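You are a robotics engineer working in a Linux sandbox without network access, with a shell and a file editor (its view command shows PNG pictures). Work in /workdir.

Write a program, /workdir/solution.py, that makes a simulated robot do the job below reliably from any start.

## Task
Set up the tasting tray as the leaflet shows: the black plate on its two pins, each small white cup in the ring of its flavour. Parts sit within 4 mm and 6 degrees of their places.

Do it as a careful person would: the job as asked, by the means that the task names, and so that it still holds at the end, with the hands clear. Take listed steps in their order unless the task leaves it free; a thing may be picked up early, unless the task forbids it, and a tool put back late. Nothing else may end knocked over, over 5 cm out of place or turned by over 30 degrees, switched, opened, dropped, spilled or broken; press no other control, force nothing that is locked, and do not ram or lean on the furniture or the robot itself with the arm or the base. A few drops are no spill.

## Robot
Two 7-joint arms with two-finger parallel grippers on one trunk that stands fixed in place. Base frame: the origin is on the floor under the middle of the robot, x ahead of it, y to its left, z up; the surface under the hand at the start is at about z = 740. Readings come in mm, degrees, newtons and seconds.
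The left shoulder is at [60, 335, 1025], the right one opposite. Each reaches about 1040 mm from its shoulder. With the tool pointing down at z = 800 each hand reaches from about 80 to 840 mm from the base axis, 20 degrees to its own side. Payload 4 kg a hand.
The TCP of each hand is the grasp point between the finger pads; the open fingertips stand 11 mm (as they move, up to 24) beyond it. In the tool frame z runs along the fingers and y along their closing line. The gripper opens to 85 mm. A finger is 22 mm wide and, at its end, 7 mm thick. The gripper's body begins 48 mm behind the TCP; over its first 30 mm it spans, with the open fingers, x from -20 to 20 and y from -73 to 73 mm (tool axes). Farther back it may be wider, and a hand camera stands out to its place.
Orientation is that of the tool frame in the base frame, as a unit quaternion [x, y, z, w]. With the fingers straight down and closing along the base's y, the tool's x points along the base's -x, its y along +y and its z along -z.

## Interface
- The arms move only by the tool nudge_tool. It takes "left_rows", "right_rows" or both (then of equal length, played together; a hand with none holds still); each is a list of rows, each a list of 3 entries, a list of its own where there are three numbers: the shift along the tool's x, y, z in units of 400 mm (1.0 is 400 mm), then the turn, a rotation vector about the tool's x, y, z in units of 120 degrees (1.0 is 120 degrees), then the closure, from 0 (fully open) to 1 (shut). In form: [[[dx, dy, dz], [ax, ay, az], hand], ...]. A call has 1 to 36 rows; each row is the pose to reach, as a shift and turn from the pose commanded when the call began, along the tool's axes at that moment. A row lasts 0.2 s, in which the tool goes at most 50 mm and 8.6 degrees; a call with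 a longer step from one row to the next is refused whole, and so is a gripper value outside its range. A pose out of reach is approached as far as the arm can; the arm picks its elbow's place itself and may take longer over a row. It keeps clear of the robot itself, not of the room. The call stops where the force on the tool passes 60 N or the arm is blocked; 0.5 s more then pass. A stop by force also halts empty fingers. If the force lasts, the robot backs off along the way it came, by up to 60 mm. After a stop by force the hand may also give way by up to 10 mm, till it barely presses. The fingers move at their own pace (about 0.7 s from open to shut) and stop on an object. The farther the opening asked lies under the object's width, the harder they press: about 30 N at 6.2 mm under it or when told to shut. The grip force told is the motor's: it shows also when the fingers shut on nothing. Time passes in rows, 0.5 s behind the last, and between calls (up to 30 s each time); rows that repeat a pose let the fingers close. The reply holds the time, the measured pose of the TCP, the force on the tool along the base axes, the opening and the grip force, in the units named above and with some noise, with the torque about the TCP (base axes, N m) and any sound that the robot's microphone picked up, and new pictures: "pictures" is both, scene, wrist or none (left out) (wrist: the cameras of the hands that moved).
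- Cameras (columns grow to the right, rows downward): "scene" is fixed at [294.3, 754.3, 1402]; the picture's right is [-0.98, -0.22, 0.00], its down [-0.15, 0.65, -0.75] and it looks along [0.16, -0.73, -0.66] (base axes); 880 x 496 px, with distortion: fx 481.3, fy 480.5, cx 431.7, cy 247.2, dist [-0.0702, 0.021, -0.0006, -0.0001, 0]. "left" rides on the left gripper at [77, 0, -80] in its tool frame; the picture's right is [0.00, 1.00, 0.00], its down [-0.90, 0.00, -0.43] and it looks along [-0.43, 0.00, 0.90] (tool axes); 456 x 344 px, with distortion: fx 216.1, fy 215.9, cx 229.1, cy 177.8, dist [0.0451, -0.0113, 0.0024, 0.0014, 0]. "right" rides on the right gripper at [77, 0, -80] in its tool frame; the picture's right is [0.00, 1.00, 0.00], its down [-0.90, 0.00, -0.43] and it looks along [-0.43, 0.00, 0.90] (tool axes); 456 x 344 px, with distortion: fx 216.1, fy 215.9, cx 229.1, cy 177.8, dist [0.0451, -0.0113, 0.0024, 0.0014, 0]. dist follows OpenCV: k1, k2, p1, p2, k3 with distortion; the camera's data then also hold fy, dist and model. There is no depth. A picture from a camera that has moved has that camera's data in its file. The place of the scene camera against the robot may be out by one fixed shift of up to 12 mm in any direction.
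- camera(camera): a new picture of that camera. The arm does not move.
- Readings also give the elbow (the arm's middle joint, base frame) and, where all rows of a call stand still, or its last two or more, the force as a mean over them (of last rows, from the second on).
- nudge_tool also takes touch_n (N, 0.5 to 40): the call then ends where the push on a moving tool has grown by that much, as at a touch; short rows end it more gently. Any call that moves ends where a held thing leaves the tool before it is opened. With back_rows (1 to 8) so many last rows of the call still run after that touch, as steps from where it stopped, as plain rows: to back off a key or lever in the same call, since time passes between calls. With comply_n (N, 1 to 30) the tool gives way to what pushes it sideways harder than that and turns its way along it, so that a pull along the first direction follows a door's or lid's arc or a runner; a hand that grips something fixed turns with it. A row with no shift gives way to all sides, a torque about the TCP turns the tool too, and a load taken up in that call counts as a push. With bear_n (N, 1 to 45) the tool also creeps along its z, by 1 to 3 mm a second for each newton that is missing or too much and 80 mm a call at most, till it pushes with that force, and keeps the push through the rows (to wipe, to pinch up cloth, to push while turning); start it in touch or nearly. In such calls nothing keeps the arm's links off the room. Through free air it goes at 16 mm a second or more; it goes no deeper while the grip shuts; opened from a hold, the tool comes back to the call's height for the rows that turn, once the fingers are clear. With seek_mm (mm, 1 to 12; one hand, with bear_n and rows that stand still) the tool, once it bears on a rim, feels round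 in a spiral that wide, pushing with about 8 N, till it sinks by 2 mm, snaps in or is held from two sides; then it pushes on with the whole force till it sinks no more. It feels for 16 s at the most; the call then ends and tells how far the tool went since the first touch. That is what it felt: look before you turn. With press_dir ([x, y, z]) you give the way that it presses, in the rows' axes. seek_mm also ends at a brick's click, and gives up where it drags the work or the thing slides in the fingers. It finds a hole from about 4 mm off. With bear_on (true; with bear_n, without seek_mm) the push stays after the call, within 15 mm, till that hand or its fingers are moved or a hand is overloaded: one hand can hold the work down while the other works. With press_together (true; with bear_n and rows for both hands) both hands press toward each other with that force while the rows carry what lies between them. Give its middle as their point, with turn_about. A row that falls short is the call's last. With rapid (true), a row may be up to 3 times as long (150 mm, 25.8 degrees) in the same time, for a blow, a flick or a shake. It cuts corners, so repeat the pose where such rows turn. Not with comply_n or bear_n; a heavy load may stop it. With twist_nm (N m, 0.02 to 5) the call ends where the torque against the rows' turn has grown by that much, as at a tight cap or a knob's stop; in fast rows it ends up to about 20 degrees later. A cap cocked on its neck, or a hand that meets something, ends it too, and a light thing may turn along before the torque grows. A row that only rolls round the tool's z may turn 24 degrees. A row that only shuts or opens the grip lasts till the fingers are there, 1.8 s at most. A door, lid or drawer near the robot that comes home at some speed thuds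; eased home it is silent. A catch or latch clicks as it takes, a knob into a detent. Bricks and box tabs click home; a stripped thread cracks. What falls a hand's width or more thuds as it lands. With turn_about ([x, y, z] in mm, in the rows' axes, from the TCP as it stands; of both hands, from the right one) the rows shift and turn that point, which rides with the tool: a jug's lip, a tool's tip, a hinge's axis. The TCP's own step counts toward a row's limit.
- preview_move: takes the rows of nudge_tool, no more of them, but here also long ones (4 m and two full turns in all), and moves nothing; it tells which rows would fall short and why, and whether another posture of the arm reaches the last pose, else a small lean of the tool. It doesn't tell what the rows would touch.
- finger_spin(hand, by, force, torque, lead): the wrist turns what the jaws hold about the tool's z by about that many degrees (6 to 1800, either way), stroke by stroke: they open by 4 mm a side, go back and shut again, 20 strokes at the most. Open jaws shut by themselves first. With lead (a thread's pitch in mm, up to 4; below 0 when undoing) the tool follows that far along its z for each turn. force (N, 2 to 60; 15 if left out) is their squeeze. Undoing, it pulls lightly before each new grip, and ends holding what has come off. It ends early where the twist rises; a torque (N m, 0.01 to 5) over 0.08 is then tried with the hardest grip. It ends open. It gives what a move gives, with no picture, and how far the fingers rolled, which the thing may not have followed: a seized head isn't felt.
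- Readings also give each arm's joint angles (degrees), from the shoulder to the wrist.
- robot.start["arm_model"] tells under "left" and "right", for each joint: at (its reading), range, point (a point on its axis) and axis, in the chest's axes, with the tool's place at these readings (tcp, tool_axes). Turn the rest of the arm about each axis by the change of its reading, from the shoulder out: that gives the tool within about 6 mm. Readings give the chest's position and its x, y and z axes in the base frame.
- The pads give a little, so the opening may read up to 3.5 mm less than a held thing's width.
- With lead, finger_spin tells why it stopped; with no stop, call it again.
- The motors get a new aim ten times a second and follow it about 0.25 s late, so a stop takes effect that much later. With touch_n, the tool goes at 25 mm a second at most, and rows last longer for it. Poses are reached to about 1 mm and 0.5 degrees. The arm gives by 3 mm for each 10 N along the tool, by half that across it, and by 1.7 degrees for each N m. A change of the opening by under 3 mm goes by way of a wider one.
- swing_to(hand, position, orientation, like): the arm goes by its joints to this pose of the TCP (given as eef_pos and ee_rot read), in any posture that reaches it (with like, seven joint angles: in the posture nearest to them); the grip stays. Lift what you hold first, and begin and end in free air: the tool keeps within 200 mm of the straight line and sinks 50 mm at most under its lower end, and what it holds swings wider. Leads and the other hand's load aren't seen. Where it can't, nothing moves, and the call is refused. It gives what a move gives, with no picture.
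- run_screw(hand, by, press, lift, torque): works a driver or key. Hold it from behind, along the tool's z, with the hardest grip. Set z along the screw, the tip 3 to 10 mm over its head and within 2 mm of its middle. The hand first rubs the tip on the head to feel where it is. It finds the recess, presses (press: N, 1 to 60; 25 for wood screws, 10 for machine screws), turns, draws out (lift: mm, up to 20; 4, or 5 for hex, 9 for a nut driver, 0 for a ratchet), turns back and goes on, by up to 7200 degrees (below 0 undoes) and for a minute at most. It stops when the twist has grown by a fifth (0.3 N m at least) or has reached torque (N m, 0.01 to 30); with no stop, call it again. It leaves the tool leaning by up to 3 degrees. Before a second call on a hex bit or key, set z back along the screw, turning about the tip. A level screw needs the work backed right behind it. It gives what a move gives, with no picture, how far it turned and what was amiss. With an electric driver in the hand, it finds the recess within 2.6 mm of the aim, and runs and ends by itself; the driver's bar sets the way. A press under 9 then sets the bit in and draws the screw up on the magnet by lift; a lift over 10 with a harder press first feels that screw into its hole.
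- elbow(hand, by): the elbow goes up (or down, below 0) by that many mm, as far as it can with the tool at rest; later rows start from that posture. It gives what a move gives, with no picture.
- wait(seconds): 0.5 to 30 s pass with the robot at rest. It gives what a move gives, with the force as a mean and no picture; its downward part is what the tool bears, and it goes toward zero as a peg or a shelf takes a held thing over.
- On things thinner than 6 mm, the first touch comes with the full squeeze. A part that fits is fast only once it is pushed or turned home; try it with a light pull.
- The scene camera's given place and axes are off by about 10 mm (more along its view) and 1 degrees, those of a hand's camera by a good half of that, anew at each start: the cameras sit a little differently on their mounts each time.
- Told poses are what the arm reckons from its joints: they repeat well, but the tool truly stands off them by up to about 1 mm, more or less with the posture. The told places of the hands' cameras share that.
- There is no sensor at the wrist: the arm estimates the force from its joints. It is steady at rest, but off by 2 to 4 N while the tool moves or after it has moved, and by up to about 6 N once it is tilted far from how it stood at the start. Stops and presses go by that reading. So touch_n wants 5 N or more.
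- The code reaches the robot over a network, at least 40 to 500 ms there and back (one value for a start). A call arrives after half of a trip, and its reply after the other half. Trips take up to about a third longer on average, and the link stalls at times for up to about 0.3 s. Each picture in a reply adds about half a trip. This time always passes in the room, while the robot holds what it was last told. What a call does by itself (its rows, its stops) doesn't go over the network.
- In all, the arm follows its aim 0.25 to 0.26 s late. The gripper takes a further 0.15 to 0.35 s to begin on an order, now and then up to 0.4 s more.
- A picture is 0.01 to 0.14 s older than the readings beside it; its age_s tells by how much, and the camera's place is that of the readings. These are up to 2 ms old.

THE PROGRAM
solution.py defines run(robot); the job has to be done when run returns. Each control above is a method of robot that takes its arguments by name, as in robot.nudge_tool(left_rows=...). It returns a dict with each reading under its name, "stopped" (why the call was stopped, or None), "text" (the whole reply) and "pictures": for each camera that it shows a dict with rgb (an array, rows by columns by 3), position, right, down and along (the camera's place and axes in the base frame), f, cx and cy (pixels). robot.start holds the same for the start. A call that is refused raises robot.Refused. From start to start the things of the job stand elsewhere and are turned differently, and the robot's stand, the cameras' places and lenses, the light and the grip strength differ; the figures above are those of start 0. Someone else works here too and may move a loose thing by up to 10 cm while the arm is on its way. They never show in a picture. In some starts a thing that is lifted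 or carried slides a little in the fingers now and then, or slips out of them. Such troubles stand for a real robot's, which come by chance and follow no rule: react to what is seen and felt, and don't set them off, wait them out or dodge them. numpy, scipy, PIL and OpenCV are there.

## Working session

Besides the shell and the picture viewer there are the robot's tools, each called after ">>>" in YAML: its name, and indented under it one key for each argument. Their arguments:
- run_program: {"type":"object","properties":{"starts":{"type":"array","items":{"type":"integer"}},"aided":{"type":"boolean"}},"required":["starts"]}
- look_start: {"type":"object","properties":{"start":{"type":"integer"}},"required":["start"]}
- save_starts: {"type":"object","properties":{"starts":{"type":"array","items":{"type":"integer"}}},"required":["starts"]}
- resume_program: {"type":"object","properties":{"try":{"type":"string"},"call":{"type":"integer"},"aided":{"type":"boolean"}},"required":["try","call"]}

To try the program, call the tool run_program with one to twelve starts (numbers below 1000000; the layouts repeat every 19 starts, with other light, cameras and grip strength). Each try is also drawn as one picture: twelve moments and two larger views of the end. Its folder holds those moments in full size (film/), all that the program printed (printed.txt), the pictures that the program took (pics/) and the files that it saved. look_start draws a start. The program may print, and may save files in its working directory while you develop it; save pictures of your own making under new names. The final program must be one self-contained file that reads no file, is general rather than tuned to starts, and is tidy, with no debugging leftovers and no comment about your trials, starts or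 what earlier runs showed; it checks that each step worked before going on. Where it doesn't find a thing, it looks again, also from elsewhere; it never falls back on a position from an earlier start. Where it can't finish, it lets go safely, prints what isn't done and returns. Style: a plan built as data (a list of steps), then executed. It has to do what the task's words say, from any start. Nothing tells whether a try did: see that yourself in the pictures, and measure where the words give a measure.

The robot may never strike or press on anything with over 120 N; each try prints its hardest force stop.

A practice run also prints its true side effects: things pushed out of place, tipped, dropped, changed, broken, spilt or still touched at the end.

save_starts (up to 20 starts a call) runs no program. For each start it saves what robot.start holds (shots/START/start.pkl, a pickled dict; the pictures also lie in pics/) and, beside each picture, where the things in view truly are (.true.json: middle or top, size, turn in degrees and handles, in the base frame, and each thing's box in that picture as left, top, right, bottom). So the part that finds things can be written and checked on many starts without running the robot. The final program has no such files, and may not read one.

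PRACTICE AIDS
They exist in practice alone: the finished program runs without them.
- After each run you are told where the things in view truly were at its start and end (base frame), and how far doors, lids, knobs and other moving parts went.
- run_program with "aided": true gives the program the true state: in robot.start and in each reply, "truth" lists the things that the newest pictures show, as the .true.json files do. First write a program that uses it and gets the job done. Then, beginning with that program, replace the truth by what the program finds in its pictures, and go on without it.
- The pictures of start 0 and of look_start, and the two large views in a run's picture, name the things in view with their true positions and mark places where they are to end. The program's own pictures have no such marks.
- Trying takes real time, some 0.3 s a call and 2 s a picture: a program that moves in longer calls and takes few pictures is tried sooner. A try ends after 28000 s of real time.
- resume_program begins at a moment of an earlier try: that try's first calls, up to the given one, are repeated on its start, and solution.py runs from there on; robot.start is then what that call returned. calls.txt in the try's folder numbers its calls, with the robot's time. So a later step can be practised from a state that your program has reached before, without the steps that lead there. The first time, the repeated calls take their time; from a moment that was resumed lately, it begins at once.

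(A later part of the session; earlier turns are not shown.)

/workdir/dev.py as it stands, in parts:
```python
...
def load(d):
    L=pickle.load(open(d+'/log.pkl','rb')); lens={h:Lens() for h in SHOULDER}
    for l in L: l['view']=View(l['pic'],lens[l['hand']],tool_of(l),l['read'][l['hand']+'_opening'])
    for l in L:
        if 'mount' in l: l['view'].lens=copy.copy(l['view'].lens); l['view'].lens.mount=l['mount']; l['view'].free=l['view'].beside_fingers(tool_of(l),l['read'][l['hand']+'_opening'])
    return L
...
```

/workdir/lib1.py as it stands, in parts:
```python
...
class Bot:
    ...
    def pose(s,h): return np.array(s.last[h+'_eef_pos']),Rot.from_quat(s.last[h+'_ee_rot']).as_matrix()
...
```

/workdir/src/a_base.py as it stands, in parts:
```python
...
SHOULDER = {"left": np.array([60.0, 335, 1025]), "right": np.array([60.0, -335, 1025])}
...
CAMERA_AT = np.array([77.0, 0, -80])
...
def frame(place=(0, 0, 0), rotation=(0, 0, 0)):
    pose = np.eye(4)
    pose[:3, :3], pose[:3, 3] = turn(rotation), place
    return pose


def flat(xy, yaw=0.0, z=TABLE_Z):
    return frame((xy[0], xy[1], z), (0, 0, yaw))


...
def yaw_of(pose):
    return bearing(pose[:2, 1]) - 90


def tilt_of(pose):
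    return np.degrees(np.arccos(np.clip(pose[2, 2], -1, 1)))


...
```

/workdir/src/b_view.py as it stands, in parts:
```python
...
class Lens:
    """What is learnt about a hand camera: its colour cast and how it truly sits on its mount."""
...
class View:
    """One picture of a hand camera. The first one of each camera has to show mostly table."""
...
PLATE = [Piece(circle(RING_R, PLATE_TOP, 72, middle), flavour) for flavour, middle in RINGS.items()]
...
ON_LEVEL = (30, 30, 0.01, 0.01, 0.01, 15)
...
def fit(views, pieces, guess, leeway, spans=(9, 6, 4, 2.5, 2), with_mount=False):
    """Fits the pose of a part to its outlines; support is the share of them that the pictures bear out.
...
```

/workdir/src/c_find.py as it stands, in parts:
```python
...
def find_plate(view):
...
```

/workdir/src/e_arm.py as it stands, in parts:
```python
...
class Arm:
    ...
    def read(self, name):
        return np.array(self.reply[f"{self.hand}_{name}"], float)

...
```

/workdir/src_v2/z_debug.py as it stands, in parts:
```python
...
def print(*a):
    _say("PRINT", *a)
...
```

View /workdir/leaflets.png

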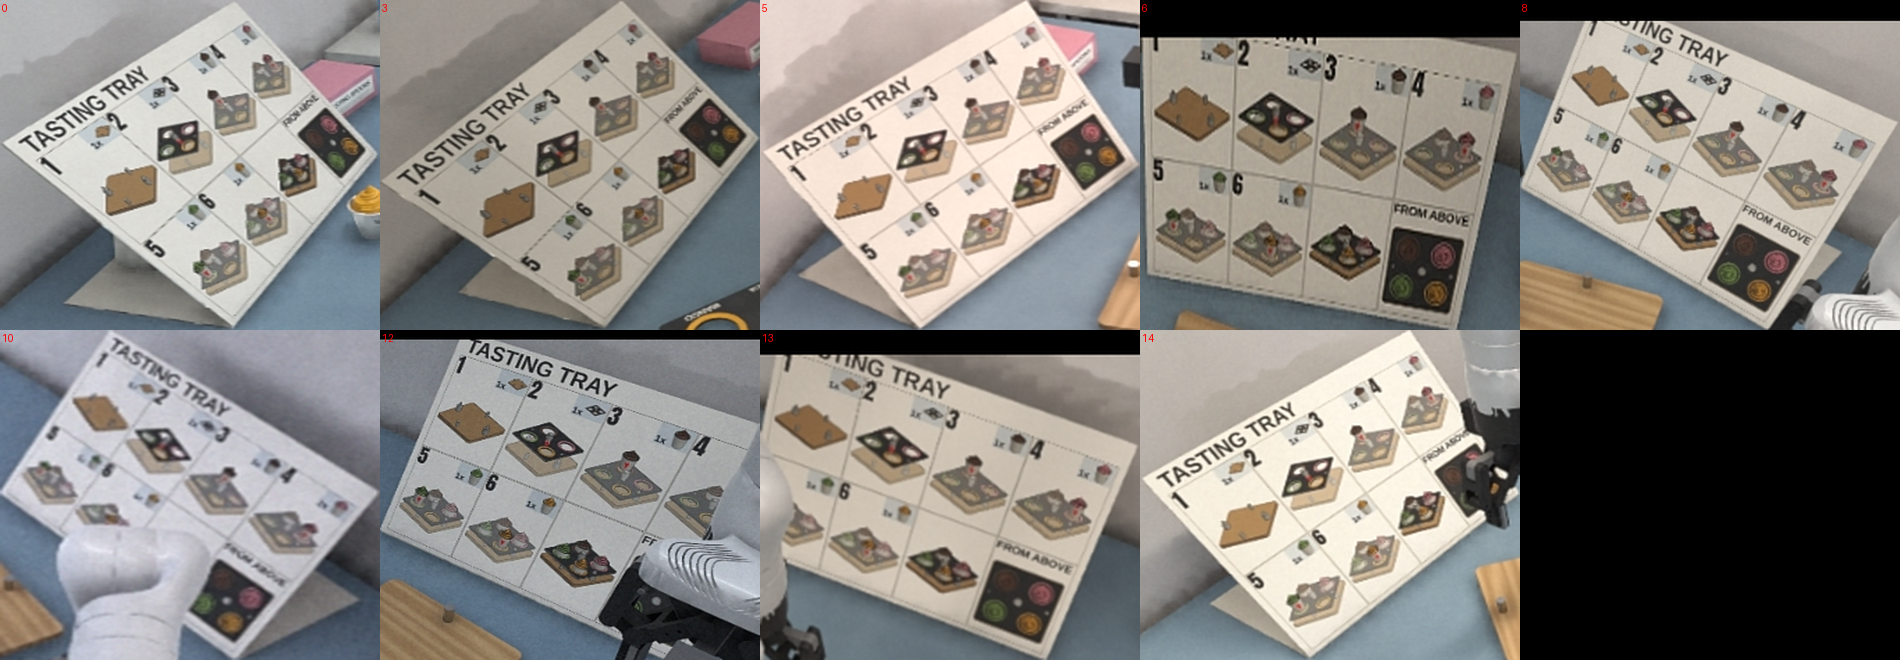

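>>> run_program:
  starts: [310,311,312,313,314,315,316,317,318,319,320,321]

```text
start 310: the program ran to its end; ended at 470 s after 237 calls; force stops 0; side effects: none; picture: runs/059_start310/film.png
truly, at the start (base frame, mm): wooden tasting board middle [583.0, 168.0, 767.0], turned -92.0 degrees; black ring plate middle [519.0, 531.0, 761.0], turned -128.0 degrees; small white chocolate cup middle [493.0, -14.0, 779.0], turned 146.0 degrees; small white strawberry cup middle [700.0, -220.0, 780.0], turned -112.0 degrees; small white green tea cup middle [355.0, -94.0, 781.0], turned -53.0 degrees; small white mango cup middle [534.0, -134.0, 782.0], turned -97.0 degrees; leaflet middle [836.0, 122.0, 873.0], turned -83.0 degrees
truly, at the end (base frame, mm): wooden tasting board middle [583.0, 168.0, 767.0], turned -92.0 degrees; black ring plate middle [584.0, 167.0, 801.0], turned -92.0 degrees; small white chocolate cup middle [636.0, 215.0, 795.0], turned -145.0 degrees; small white strawberry cup middle [631.0, 117.0, 796.0], turned -30.0 degrees; small white green tea cup middle [535.0, 220.0, 797.0], turned -11.0 degrees; small white mango cup middle [531.0, 120.0, 798.0], turned 23.0 degrees; black draw lever middle [554.0, -760.0, 812.0], turned -90.0 degrees; steel draw valve middle [490.0, -760.0, 770.0], turned -90.0 degrees; cream draw lever middle [554.0, -820.0, 812.0], turned -90.0 degrees
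put the mango cup in its ring: the right arm was stopped: stopped in row 8 (right hand): the held thing left the tool; the commanded pose is now the measured one
put the mango cup in its ring: it is no longer safely in the fingers
The tray is set.

start 311: the program ran to its end; ended at 335 s after 169 calls; force stops 0; side effects: none; picture: runs/059_start311/film.png
truly, at the start (base frame, mm): wooden tasting board middle [464.0, 126.0, 767.0], turned 85.0 degrees; black ring plate middle [562.0, 427.0, 761.0], turned -79.0 degrees; small white chocolate cup middle [642.0, -214.0, 779.0], turned -124.0 degrees; small white strawberry cup middle [584.0, -67.0, 780.0], turned 83.0 degrees; small white green tea cup middle [702.0, 134.0, 781.0], turned 138.0 degrees; small white mango cup middle [716.0, -92.0, 782.0], turned -70.0 degrees
truly, at the end (base frame, mm): wooden tasting board middle [464.0, 126.0, 767.0], turned 85.0 degrees; black ring plate middle [464.0, 126.0, 801.0], turned 85.0 degrees; small white chocolate cup middle [410.0, 80.0, 795.0], turned -129.0 degrees; small white strawberry cup middle [420.0, 180.0, 796.0], turned 131.0 degrees; small white green tea cup middle [510.0, 71.0, 797.0], turned 141.0 degrees; small white mango cup middle [518.0, 171.0, 798.0], turned -90.0 degrees; black draw lever middle [604.0, -810.0, 812.0], turned -90.0 degrees
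put the strawberry cup in its ring: it has moved
The tray is set.

start 312: the program ran to its end; ended at 332 s after 161 calls; force stops 0; side effects: none; picture: runs/059_start312/film.png
truly, at the start (base frame, mm): wooden tasting board middle [581.0, 225.0, 767.0], turned 108.0 degrees; black ring plate middle [569.0, 506.0, 761.0], turned 129.0 degrees; small white chocolate cup middle [448.0, 40.0, 779.0], turned 135.0 degrees; small white strawberry cup middle [395.0, 261.0, 780.0], turned -124.0 degrees; small white green tea cup middle [595.0, -16.0, 781.0], turned 107.0 degrees; small white mango cup middle [425.0, -80.0, 782.0], turned 69.0 degrees; leaflet middle [855.0, 235.0, 873.0], turned -93.0 degrees
truly, at the end (base frame, mm): wooden tasting board middle [581.0, 225.0, 767.0], turned 108.0 degrees; black ring plate middle [581.0, 224.0, 801.0], turned 108.0 degrees; small white chocolate cup middle [548.0, 161.0, 795.0], turned -142.0 degrees; small white strawberry cup middle [517.0, 257.0, 796.0], turned 163.0 degrees; small white green tea cup middle [643.0, 192.0, 797.0], turned 150.0 degrees; small white mango cup middle [612.0, 288.0, 798.0], turned 50.0 degrees; black draw lever middle [554.0, -710.0, 812.0], turned -90.0 degrees; steel draw valve middle [490.0, -710.0, 770.0], turned -90.0 degrees; cream draw lever middle [554.0, -770.0, 812.0], turned -90.0 degrees; steel draw valve middle [490.0, -770.0, 770.0], turned -90.0 degrees; green drying board middle [490.0, -770.0, 750.0], turned -90.0 degrees; brown draw lever middle [554.0, -830.0, 812.0], turned -90.0 degrees
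The tray is set.

start 313: the program ran to its end; ended at 328 s after 168 calls; force stops 0; side effects: none; picture: runs/059_start313/film.png
truly, at the start (base frame, mm): wooden tasting board middle [461.0, 256.0, 767.0], turned 4.0 degrees; black ring plate middle [533.0, 529.0, 761.0], turned -46.0 degrees; small white chocolate cup middle [781.0, -76.0, 779.0], turned 175.0 degrees; small white strawberry cup middle [425.0, 1.0, 780.0], turned -69.0 degrees; small white green tea cup middle [736.0, 179.0, 781.0], turned -168.0 degrees; small white mango cup middle [566.0, 71.0, 782.0], turned 50.0 degrees; leaflet middle [913.0, 266.0, 873.0], turned -90.0 degrees
truly, at the end (base frame, mm): wooden tasting board middle [461.0, 256.0, 767.0], turned 4.0 degrees; black ring plate middle [461.0, 255.0, 801.0], turned 4.0 degrees; small white chocolate cup middle [408.0, 302.0, 795.0], turned -103.0 degrees; small white strawberry cup middle [509.0, 309.0, 796.0], turned -116.0 degrees; small white green tea cup middle [416.0, 202.0, 797.0], turned 100.0 degrees; small white mango cup middle [516.0, 209.0, 798.0], turned -7.0 degrees; black draw lever middle [604.0, -660.0, 812.0], turned -90.0 degrees; steel draw valve middle [540.0, -660.0, 770.0], turned -90.0 degrees; cream draw lever middle [604.0, -720.0, 812.0], turned -90.0 degrees; steel draw valve middle [540.0, -720.0, 770.0], turned -90.0 degrees; green drying board middle [540.0, -720.0, 750.0], turned -90.0 degrees; brown draw lever middle [604.0, -780.0, 812.0], turned -90.0 degrees; steel draw valve middle [540.0, -780.0, 770.0], turned -90.0 degrees
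The tray is set.

start 314: the program ran to its end; ended at 418 s after 207 calls; force stops 0; side effects: none; picture: runs/059_start314/film.png
truly, at the start (base frame, mm): wooden tasting board middle [610.0, 114.0, 767.0], turned -100.0 degrees; black ring plate middle [483.0, 392.0, 761.0], turned -138.0 degrees; small white chocolate cup middle [514.0, -99.0, 779.0], turned 71.0 degrees; small white strawberry cup middle [439.0, -202.0, 780.0], turned -135.0 degrees; small white green tea cup middle [692.0, -381.0, 781.0], turned -33.0 degrees; small white mango cup middle [650.0, -239.0, 782.0], turned -105.0 degrees; leaflet middle [907.0, 54.0, 873.0], turned -92.0 degrees
truly, at the end (base frame, mm): wooden tasting board middle [610.0, 114.0, 767.0], turned -100.0 degrees; black ring plate middle [609.0, 113.0, 801.0], turned -100.0 degrees; small white chocolate cup middle [667.0, 155.0, 795.0], turned 149.0 degrees; small white strawberry cup middle [650.0, 56.0, 796.0], turned -92.0 degrees; small white green tea cup middle [569.0, 172.0, 797.0], turned -40.0 degrees; small white mango cup middle [550.0, 73.0, 798.0], turned -129.0 degrees
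put the mango cup in its ring: it does not go down into its place
The tray is set.

start 315: the program ran to its end; ended at 429 s after 213 calls; force stops 0; side effects: none; picture: runs/059_start315/film.png
truly, at the start (base frame, mm): wooden tasting board middle [667.0, 64.0, 767.0], turned -89.0 degrees; black ring plate middle [511.0, 357.0, 761.0], turned -71.0 degrees; small white chocolate cup middle [470.0, -29.0, 779.0], turned -49.0 degrees; small white strawberry cup middle [563.0, -145.0, 780.0], turned -96.0 degrees; small white green tea cup middle [402.0, -249.0, 781.0], turned 20.0 degrees; small white mango cup middle [747.0, -263.0, 782.0], turned -24.0 degrees
truly, at the end (base frame, mm): wooden tasting board middle [667.0, 64.0, 767.0], turned -89.0 degrees; black ring plate middle [667.0, 64.0, 801.0], turned -89.0 degrees; small white chocolate cup middle [715.0, 114.0, 795.0], turned -1.0 degrees; small white green tea cup middle [617.0, 114.0, 797.0], turned 58.0 degrees
put the mango cup in its ring: the right arm was stopped: stopped in row 10 (right hand): the held thing left the tool; the commanded pose is now the measured one
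put the mango cup in its ring: the right arm was stopped: stopped in row 8 (right hand): the held thing left the tool; the commanded pose is now the measured one
The tray is set.

start 316: the program ran to its end; ended at 330 s after 149 calls; force stops 0; side effects: none; picture: runs/059_start316/film.png
truly, at the start (base frame, mm): wooden tasting board middle [570.0, 222.0, 767.0], turned 85.0 degrees; black ring plate middle [594.0, 614.0, 761.0], turned 3.0 degrees; small white chocolate cup middle [525.0, -22.0, 779.0], turned 86.0 degrees; small white strawberry cup middle [376.0, 64.0, 780.0], turned -1.0 degrees; small white green tea cup middle [552.0, 61.0, 781.0], turned 159.0 degrees; small white mango cup middle [365.0, 318.0, 782.0], turned -50.0 degrees; spoon carton middle [870.0, -160.0, 770.0], turned -96.0 degrees; leaflet middle [855.0, 190.0, 873.0], turned -89.0 degrees
truly, at the end (base frame, mm): wooden tasting board middle [570.0, 222.0, 767.0], turned 85.0 degrees; black ring plate middle [570.0, 222.0, 801.0], turned 84.0 degrees; small white chocolate cup middle [516.0, 177.0, 795.0], turned -167.0 degrees; small white strawberry cup middle [525.0, 277.0, 796.0], turned 25.0 degrees; small white green tea cup middle [616.0, 167.0, 797.0], turned -139.0 degrees; small white mango cup middle [625.0, 267.0, 798.0], turned -54.0 degrees; black draw lever middle [554.0, -660.0, 812.0], turned -90.0 degrees; steel draw valve middle [490.0, -660.0, 770.0], turned -90.0 degrees; cream draw lever middle [554.0, -720.0, 812.0], turned -90.0 degrees; steel draw valve middle [490.0, -720.0, 770.0], turned -90.0 degrees; brown draw lever middle [554.0, -780.0, 812.0], turned -90.0 degrees; green drying board middle [490.0, -720.0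, 750.0], turned -90.0 degrees; steel draw valve middle [490.0, -780.0, 770.0], turned -90.0 degrees
The tray is set.

start 317: the program ran to its end; ended at 331 s after 171 calls; force stops 0; side effects: none; picture: runs/059_start317/film.png
truly, at the start (base frame, mm): wooden tasting board middle [414.0, 58.0, 767.0], turned 175.0 degrees; black ring plate middle [445.0, 335.0, 761.0], turned -177.0 degrees; small white chocolate cup middle [407.0, -128.0, 779.0], turned 52.0 degrees; small white strawberry cup middle [583.0, -118.0, 780.0], turned -154.0 degrees; small white green tea cup middle [678.0, -44.0, 781.0], turned 36.0 degrees; small white mango cup middle [404.0, -264.0, 782.0], turned -138.0 degrees; leaflet middle [864.0, 117.0, 873.0], turned -89.0 degrees; spoon carton middle [870.0, -310.0, 770.0], turned -96.0 degrees
truly, at the end (base frame, mm): wooden tasting board middle [414.0, 58.0, 767.0], turned 175.0 degrees; black ring plate middle [414.0, 57.0, 801.0], turned 175.0 degrees; small white chocolate cup middle [459.0, 4.0, 795.0], turned 36.0 degrees; small white strawberry cup middle [361.0, 13.0, 796.0], turned -178.0 degrees; small white green tea cup middle [468.0, 103.0, 797.0], turned 76.0 degrees; small white mango cup middle [369.0, 111.0, 798.0], turned -69.0 degrees; black draw lever middle [554.0, -810.0, 812.0], turned -90.0 degrees
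The tray is set.

start 318: the program ran to its end; ended at 361 s after 160 calls; force stops 0; side effects: none; picture: runs/059_start318/film.png
truly, at the start (base frame, mm): wooden tasting board middle [553.0, 270.0, 767.0], turned 143.0 degrees; black ring plate middle [447.0, 573.0, 761.0], turned 12.0 degrees; small white chocolate cup middle [411.0, -88.0, 779.0], turned -112.0 degrees; small white strawberry cup middle [602.0, 48.0, 780.0], turned 3.0 degrees; small white green tea cup middle [736.0, -151.0, 781.0], turned 150.0 degrees; small white mango cup middle [717.0, -26.0, 782.0], turned -11.0 degrees
truly, at the end (base frame, mm): wooden tasting board middle [553.0, 270.0, 767.0], turned 143.0 degrees; black ring plate middle [553.0, 270.0, 801.0], turned 143.0 degrees; small white chocolate cup middle [563.0, 201.0, 795.0], turned 6.0 degrees; small white strawberry cup middle [483.0, 261.0, 796.0], turned -11.0 degrees; small white green tea cup middle [623.0, 281.0, 797.0], turned 139.0 degrees; small white mango cup middle [541.0, 341.0, 798.0], turned 65.0 degrees; black draw lever middle [554.0, -710.0, 812.0], turned -90.0 degrees; steel draw valve middle [490.0, -710.0, 770.0], turned -90.0 degrees; cream draw lever middle [554.0, -770.0, 812.0], turned -90.0 degrees; steel draw valve middle [490.0, -770.0, 770.0], turned -90.0 degrees; green drying board middle [490.0, -770.0, 750.0], turned -90.0 degrees; brown draw lever middle [554.0, -830.0, 812.0], turned -90.0 degrees
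The tray is set.

start 319: the program ran to its end; ended at 485 s after 184 calls; force stops 0; side effects: none; picture: runs/059_start319/film.png
truly, at the start (base frame, mm): wooden tasting board middle [453.0, 70.0, 767.0], turned -175.0 degrees; black ring plate middle [553.0, 385.0, 761.0], turned -85.0 degrees; small white chocolate cup middle [646.0, -100.0, 779.0], turned -163.0 degrees; small white strawberry cup middle [515.0, -137.0, 780.0], turned 77.0 degrees; small white green tea cup middle [640.0, 96.0, 781.0], turned 162.0 degrees; small white mango cup middle [680.0, 185.0, 782.0], turned -86.0 degrees; leaflet middle [846.0, 61.0, 873.0], turned -95.0 degrees; spoon carton middle [870.0, -310.0, 770.0], turned -96.0 degrees
truly, at the end (base frame, mm): wooden tasting board middle [453.0, 70.0, 767.0], turned -175.0 degrees; black ring plate middle [453.0, 70.0, 801.0], turned -175.0 degrees; small white chocolate cup middle [646.0, -100.0, 779.0], turned -163.0 degrees; small white strawberry cup middle [515.0, -137.0, 780.0], turned 77.0 degrees; small white green tea cup middle [640.0, 96.0, 781.0], turned 162.0 degrees; small white mango cup middle [680.0, 185.0, 782.0], turned -86.0 degrees; black draw lever middle [554.0, -810.0, 812.0], turned -90.0 degrees
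Not done: calibrate the right camera; put the chocolate cup in its ring; put the strawberry cup in its ring; put the green tea cup in its ring; put the mango cup in its ring; check the tray

start 320: the program ran to its end; ended at 387 s after 158 calls; force stops 0; side effects: none; picture: runs/059_start320/film.png
truly, at the start (base frame, mm): wooden tasting board middle [578.0, 211.0, 767.0], turned 128.0 degrees; black ring plate middle [715.0, 531.0, 761.0], turned -16.0 degrees; small white chocolate cup middle [606.0, 19.0, 779.0], turned 19.0 degrees; small white strawberry cup middle [574.0, -121.0, 780.0], turned -178.0 degrees; small white green tea cup middle [747.0, -230.0, 781.0], turned 170.0 degrees; small white mango cup middle [372.0, 0.0, 782.0], turned -64.0 degrees
truly, at the end (base frame, mm): wooden tasting board middle [578.0, 211.0, 767.0], turned 128.0 degrees; black ring plate middle [577.0, 212.0, 801.0], turned 128.0 degrees; small white chocolate cup middle [569.0, 142.0, 795.0], turned 107.0 degrees; small white strawberry cup middle [508.0, 221.0, 796.0], turned 169.0 degrees; small white green tea cup middle [648.0, 205.0, 797.0], turned 159.0 degrees; small white mango cup middle [586.0, 283.0, 798.0], turned -73.0 degrees; black draw lever middle [604.0, -760.0, 812.0], turned -90.0 degrees; steel draw valve middle [540.0, -760.0, 770.0], turned -90.0 degrees; cream draw lever middle [604.0, -820.0, 812.0], turned -90.0 degrees
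The tray is set.

start 321: the program ran to its end; ended at 417 s after 190 calls; force stops 0; side effects: none; picture: runs/059_start321/film.png
truly, at the start (base frame, mm): wooden tasting board middle [550.0, 160.0, 767.0], turned -90.0 degrees; black ring plate middle [464.0, 455.0, 761.0], turned -70.0 degrees; small white chocolate cup middle [603.0, -3.0, 779.0], turned 69.0 degrees; small white strawberry cup middle [641.0, -238.0, 780.0], turned 142.0 degrees; small white green tea cup middle [570.0, -110.0, 781.0], turned -132.0 degrees; small white mango cup middle [366.0, 99.0, 782.0], turned -51.0 degrees; leaflet middle [856.0, 188.0, 873.0], turned -90.0 degrees
truly, at the end (base frame, mm): wooden tasting board middle [550.0, 160.0, 767.0], turned -90.0 degrees; black ring plate middle [550.0, 160.0, 801.0], turned -90.0 degrees; small white chocolate cup middle [600.0, 210.0, 795.0], turned 165.0 degrees; small white strawberry cup middle [601.0, 111.0, 796.0], turned -133.0 degrees; small white green tea cup middle [500.0, 211.0, 797.0], turned -99.0 degrees; small white mango cup middle [500.0, 110.0, 798.0], turned -30.0 degrees; black draw lever middle [554.0, -760.0, 812.0], turned -90.0 degrees; steel draw valve middle [490.0, -760.0, 770.0], turned -90.0 degrees; cream draw lever middle [554.0, -820.0, 812.0], turned -90.0 degrees
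put the strawberry cup in its ring: it has moved
put the strawberry cup in its ring: the right arm was stopped: stopped in row 7 (right hand): the held thing left the tool; the commanded pose is now the measured one
The tray is set.
```

View /workdir/runs/059_start315/film.png

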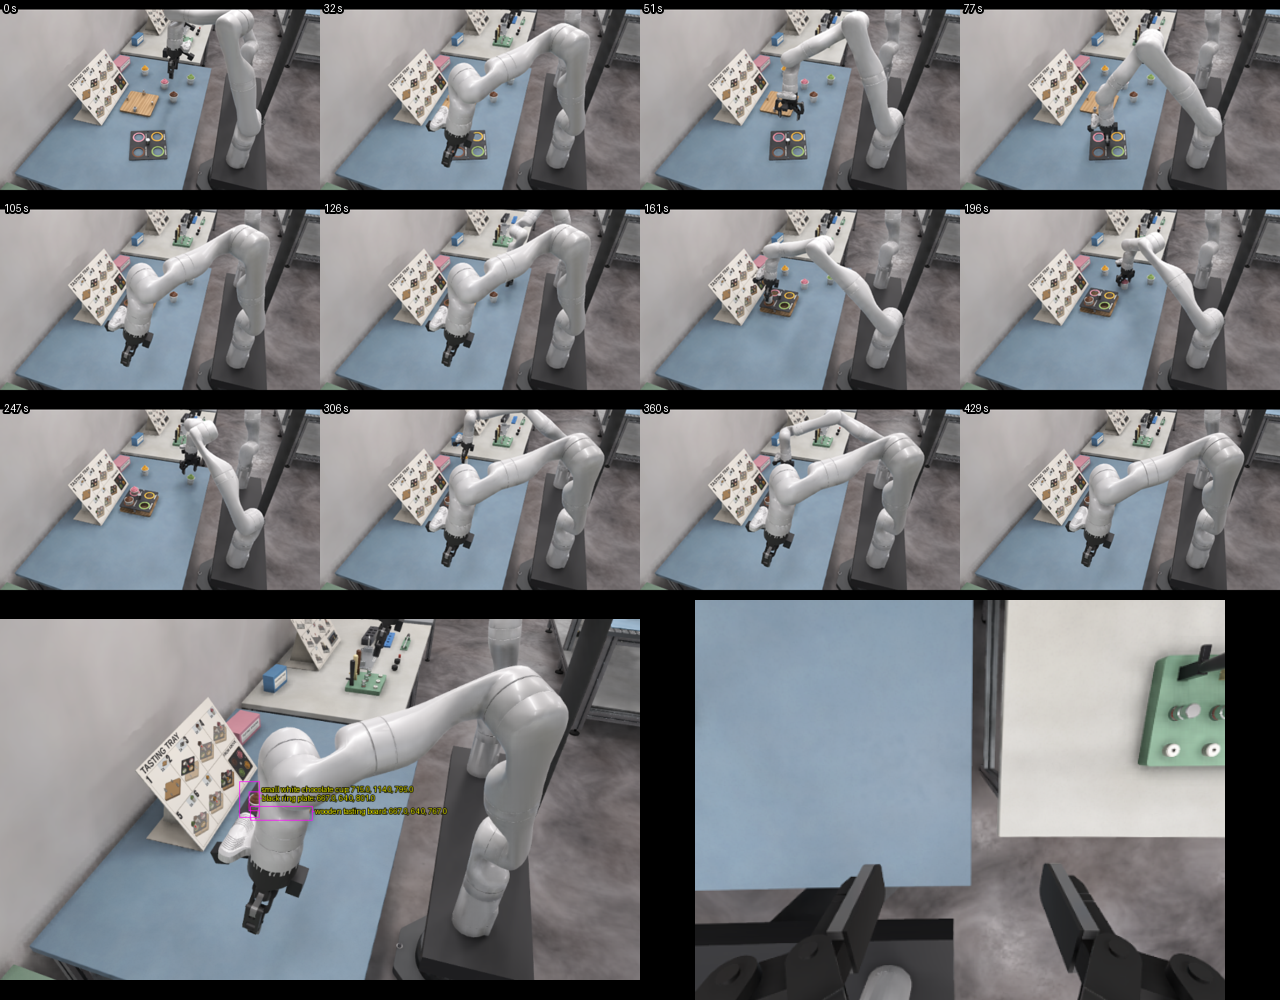

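```bash
cd /workdir && cp solution.py clean_v3.py && cp -r src src_v3; cat dev.py; cat mont.py; ls runs/059_start319/pics/*.png | xargs -n1 basename | tr '\n' ' '; cat runs/059_start319/pics/006_right.json; sed -n 1,70p runs/059_start319/calls.txt | cut -c1-100
```

```text
import pickle,glob,os
for f in sorted(glob.glob('/workdir/src/[a-y]_*.py')): exec(compile(open(f).read(),f,'exec'))
from PIL import Image
from mont import mont
np.set_printoptions(precision=2,suppress=True,linewidth=200)
NAMES={'board':'wooden tasting board','plate':'black ring plate',**{k:'small white %s cup'%k for k in RINGS}}
def tool_of(l):
    r,h=l['read'],l['hand']; return frame(r[h+'_eef_pos'],Rotation.from_quat(r[h+'_ee_rot']).as_rotvec(degrees=True))
def load(d):
    L=pickle.load(open(d+'/log.pkl','rb')); lens={h:Lens() for h in SHOULDER}
    for l in L: l['view']=View(l['pic'],lens[l['hand']],tool_of(l),l['read'][l['hand']+'_opening'])
    for l in L:
        if 'mount' in l: l['view'].lens=copy.copy(l['view'].lens); l['view'].lens.mount=l['mount']; l['view'].free=l['view'].beside_fingers(tool_of(l),l['read'][l['hand']+'_opening'])
    return L
def sheet(ims,n):
    ims=ims+[ims[0]*0]*(-len(ims)%n); Image.fromarray(np.vstack([np.hstack(ims[i:i+n]) for i in range(0,len(ims),n)])).save('o.png')
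def true(l,k):
    t=l['truth'][NAMES[k]]; return flat(t['centre'],t['yaw'],t['foot_top_z'][0])
def draw(v,items=(),scale=1,mask=True):
    im=np.clip(v.rgb*140,0,255).astype(np.uint8)
    if mask: im[~v.free,0]=np.minimum(im[~v.free,0],195)+60
    im=cv2.resize(im,None,fx=scale,fy=scale,interpolation=cv2.INTER_CUBIC)
    for pose,pieces in items:
        for p in pieces:
            for q in outline(v,pose,p)[1]:
                x,y=np.round((q+.5)*scale-.5).astype(int)
                if 0<=x<im.shape[1] and 0<=y<im.shape[0]: im[y,x]=(255,0,0)
    return im
import sys
from PIL import Image
def mont(files,out,cols=3,scale=1.5,rot=False):
    ims=[f if isinstance(f,Image.Image) else Image.open(f) for f in files]
    w,h=[int(v*scale) for v in ims[0].size]
    W=Image.new('RGB',(w*cols,h*((len(ims)+cols-1)//cols)))
    for i,m in enumerate(ims):
        if rot: m=m.rotate(180)
        W.paste(m.resize((w,h),Image.LANCZOS),(w*(i%cols),h*(i//cols)))
    W.save(out)
if __name__=='__main__':
    mont(sys.argv[5:],sys.argv[1],int(sys.argv[2]),float(sys.argv[3]),int(sys.argv[4]))
000_left.png 000_right.png 000_scene.png 006_right.png 009_right.png 013_left.png 016_left.png 019_left.png 021_left.png 024_left.png 028_left.png 031_left.png 033_left.png 037_left.png 040_left.png 044_left.png 046_left.png 050_left.png 057_left.png 061_right.png 064_right.png 066_right.png 070_right.png 072_right.png 075_right.png 079_right.png 081_right.png 084_right.png 088_right.png 090_right.png 092_right.png 096_right.png 098_right.png 101_right.png 104_right.png 107_right.png 109_right.png 113_right.png 115_right.png 117_right.png 121_right.png 123_right.png 125_right.png 129_right.png 131_right.png 133_right.png 137_right.png 139_right.png 141_right.png 145_right.png 147_right.png 149_right.png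 153_right.png 155_right.png 157_right.png 161_right.png 163_right.png 165_right.png 169_right.png 171_right.png 173_right.png 177_right.png 179_right.png 181_right.png 184_right.png 187_right.png 189_right.png 192_right.png 194_right.png 197_right.png 200_right.png 202_right.png 204_right.png 208_right.png 210_right.png 212_right.png 215_right.png 218_right.png 220_right.png {"position": [520.8, -170.0, 1174.5], "right": [-0.0004, -1.0, -0.0027], "down": [-0.9717, -0.0002, 0.2361], "along": [-0.2361, 0.0027, -0.9717], "f": 216.1, "cx": 229.1, "cy": 177.8, "fy": 215.9, "dist": [0.0451, -0.0113, 0.0024, 0.0014, 0], "model": "radial", "age_s": 0.023}1 6.4 s swing_to
2 13.4 s swing_to
3 16.1 s nudge_tool
4 16.6 s camera
5 24.1 s nudge_tool
6 24.5 s camera
7 34.9 s nudge_tool
8 37.6 s nudge_tool
9 38.0 s camera
10 42.5 s nudge_tool
11 43.0 s camera
12 49.9 s nudge_tool
13 50.3 s camera
14 54.3 s nudge_tool
15 54.7 s camera
16 58.6 s nudge_tool
17 59.1 s camera
18 67.2 s nudge_tool
19 69.2 s nudge_tool
20 69.6 s camera
21 72.3 s nudge_tool
22 72.7 s camera
23 75.5 s nudge_tool
24 75.9 s camera
25 79.8 s nudge_tool
26 81.4 s nudge_tool
27 81.7 s camera
28 86.2 s nudge_tool
29 86.6 s camera
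30 88.8 s nudge_tool
31 91.4 s nudge_tool
32 91.8 s camera
33 96.1 s nudge_tool
34 96.6 s camera
35 98.4 s nudge_tool
36 100.3 s nudge_tool
37 100.6 s camera
38 103.2 s nudge_tool
39 105.5 s nudge_tool
40 107.6 s nudge_tool
41 110.8 s nudge_tool
42 111.1 s camera
43 117.6 s nudge_tool
44 122.0 s nudge_tool
45 122.5 s camera
46 126.4 s nudge_tool
47 126.8 s camera
48 130.7 s nudge_tool
49 131.2 s camera
50 138.8 s nudge_tool
51 140.7 s nudge_tool
52 141.1 s camera
53 144.9 s nudge_tool
54 145.4 s camera
55 149.4 s nudge_tool
56 149.8 s camera
57 157.1 s nudge_tool
58 159.0 s nudge_tool
59 159.4 s camera
60 163.3 s nudge_tool
61 163.7 s camera
62 167.9 s nudge_tool
63 168.2 s camera
64 175.8 s nudge_tool
65 177.7 s nudge_tool
66 178.2 s camera
67 182.1 s nudge_tool
68 182.5 s camera
69 186.4 s nudge_tool
70 186.8 s camera
```

```bash
cd /workdir && P=runs/059_start319/pics; Q=runs/059_start315/pics; python3 mont.py o.png 3 1.3 0 $P/019_left.png $P/021_left.png $P/024_left.png $P/061_right.png $P/064_right.png $P/066_right.png $P/006_right.png $(ls $Q/*.png | tail -2)
```

```text
(no output)
```

View /workdir/o.png

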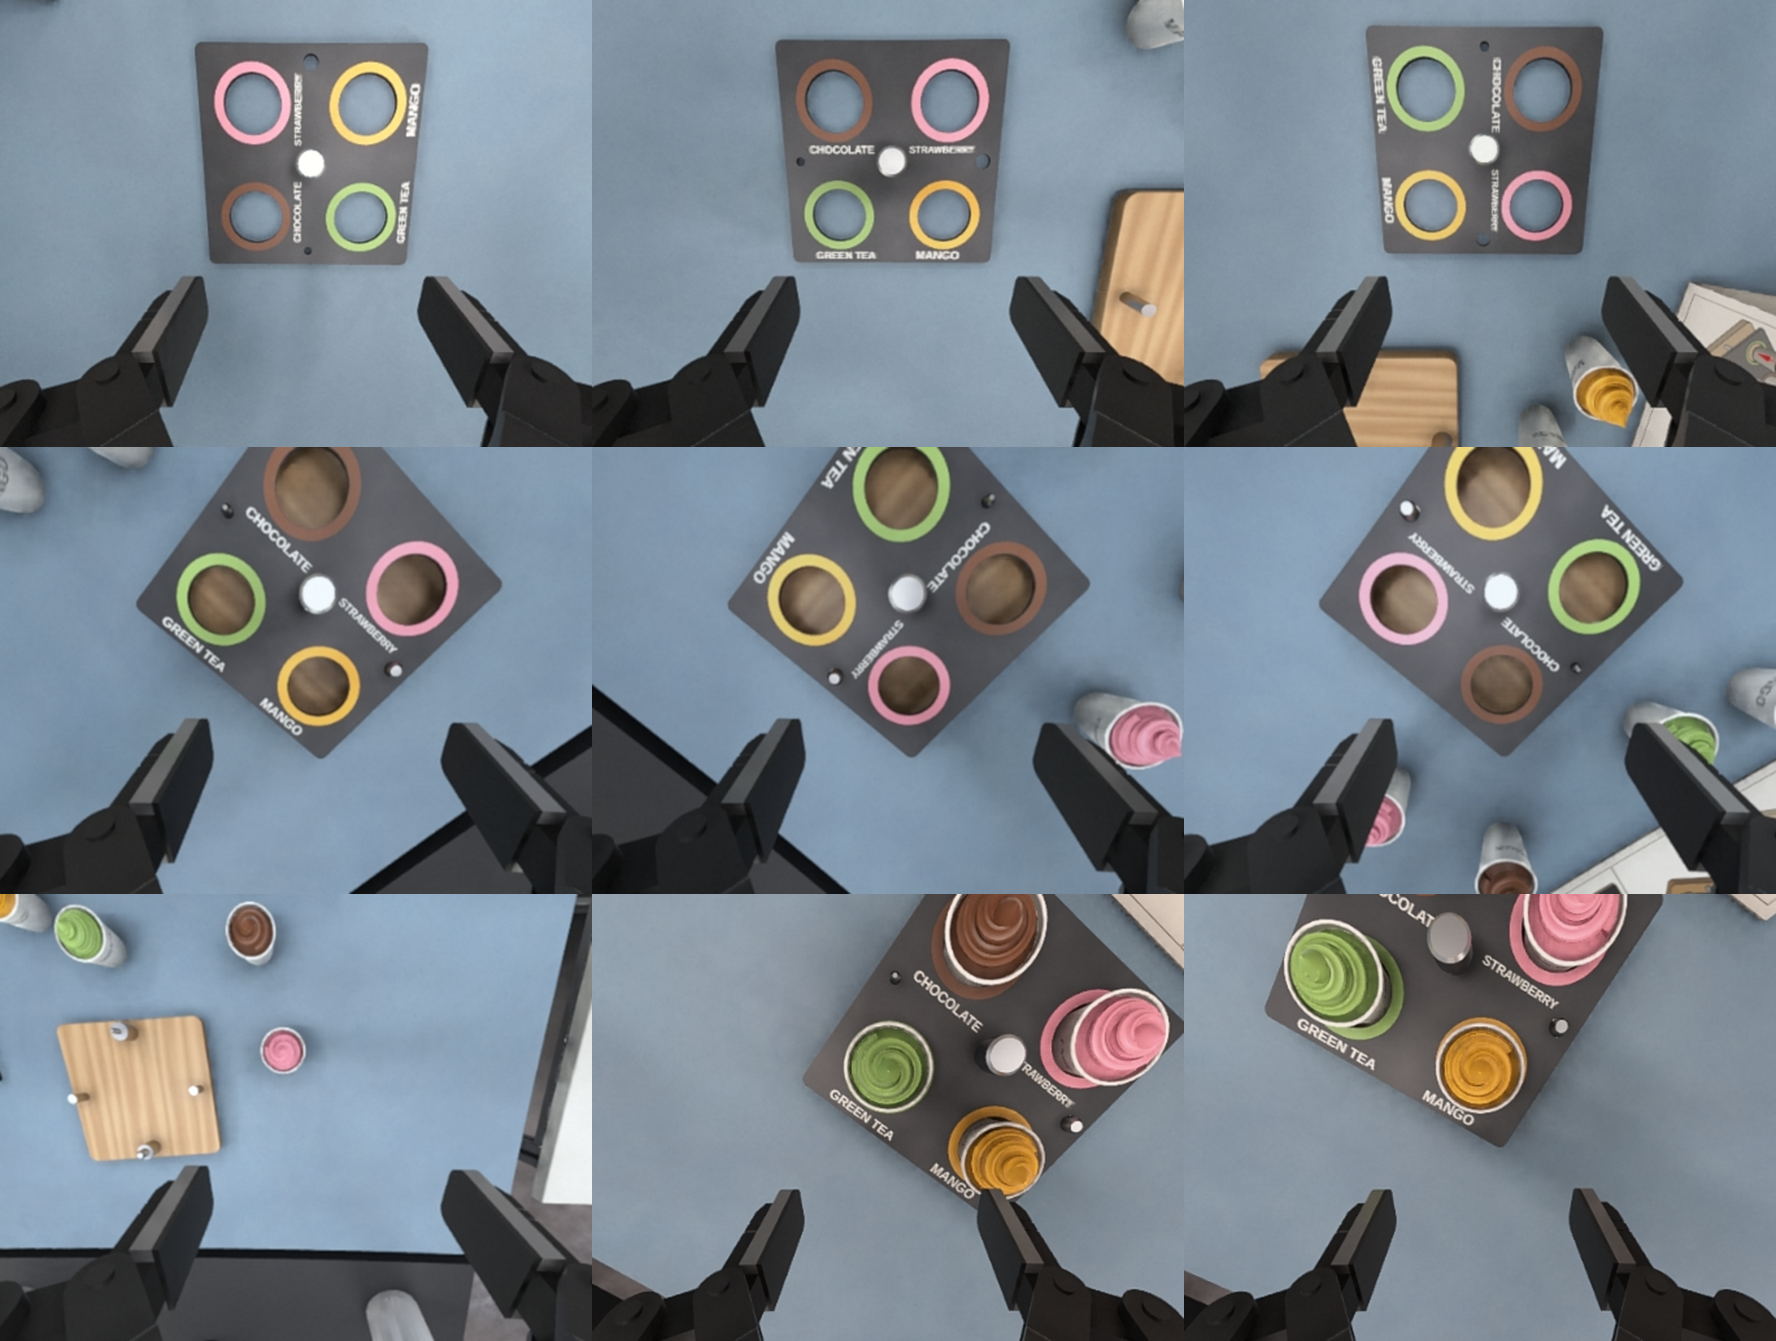

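```bash
cd /workdir && cat > raw.py <<'E'
exec(open('/workdir/dev.py').read())
import json
MOUNT=np.eye(4); MOUNT[:3,3]=CAMERA_AT
def raw(d):
    lens={h:Lens() for h in SHOULDER}; out={}
    for f in sorted(glob.glob(d+'/pics/*.png')):
        n,h=os.path.basename(f)[:-4].split('_')
        if n=='000' or h=='scene': continue
        shot=json.load(open(f[:-4]+'.json')); shot['rgb']=np.array(Image.open(f).convert('RGB'))
        cam=frame(shot['position']); cam[:3,:3]=Rotation.from_matrix(np.c_[shot['right'],shot['down'],shot['along']]).as_matrix()
        M=frame(CAMERA_AT); a=np.radians(25.5); M[:3,:3]=np.c_[[0,1,0],[-np.cos(a),0,-np.sin(a)],[-np.sin(a),0,np.cos(a)]]
        tool=cam@np.linalg.inv(M)
        v=View(shot,lens[h],tool,85.3); v.hand=h; v.tool=tool; v.n=int(n); out[int(n)]=v
    return out
E
cat > t.py <<'E'
exec(open('raw.py').read())
V=raw('runs/059_start319')
vs=[V[61],V[64],V[66]]
print(vs[0].lens.white)
for v in vs:
    f=find_plate(v); print(f and (f.pose[:3,3],yaw_of(f.pose),tilt_of(f.pose),f.support,f.length))
g=flat((453,70),-175,780)
f=fit(vs,PLATE,g,ON_LEVEL,(18,14,10,7,4,2.5,2),True); print(f.pose[:3,3],f.support,vs[0].lens.mount,vs[0].lens.calibrated)
for v in vs:
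    g=find_plate(v).pose; g=flat(g[:2,3],yaw_of(g),780)
    v.lens.mount=np.zeros(6); v.lens.calibrated=False
    f=fit(vs,PLATE,g,ON_LEVEL,(18,14,10,7,4,2.5,2),True); print(f.pose[:3,3],f.support,vs[0].lens.mount,vs[0].lens.calibrated)
    v.lens.mount=np.zeros(6)
E
python3 t.py
```

```text
[167.41 170.   180.63]
(array([453.6 ,  53.07, 788.51]), np.float64(-176.01829862040125), np.float64(0.7003784742106439), np.float32(1.0), np.float32(825.0))
(array([470.64,  70.33, 788.51]), np.float64(-176.0179002181095), np.float64(0.5166125314337687), np.float32(1.0), np.float32(819.0))
(array([453.12,  87.42, 788.8 ]), np.float64(-176.0076631307732), np.float64(0.8461006877586811), np.float32(1.0), np.float32(822.0))
[453.31  70.22 780.  ] 1.0 [-10.27   7.99  10.5   -0.49  -0.48  -0.13] True
[453.31  70.22 780.  ] 1.0 [-10.27   7.99  10.49  -0.49  -0.48  -0.12] True
[453.31  70.22 780.  ] 1.0 [-10.27   7.99  10.5   -0.49  -0.48  -0.12] True
[452.89  75.6  780.  ] 0.442193 [0. 0. 0. 0. 0. 0.] False
```

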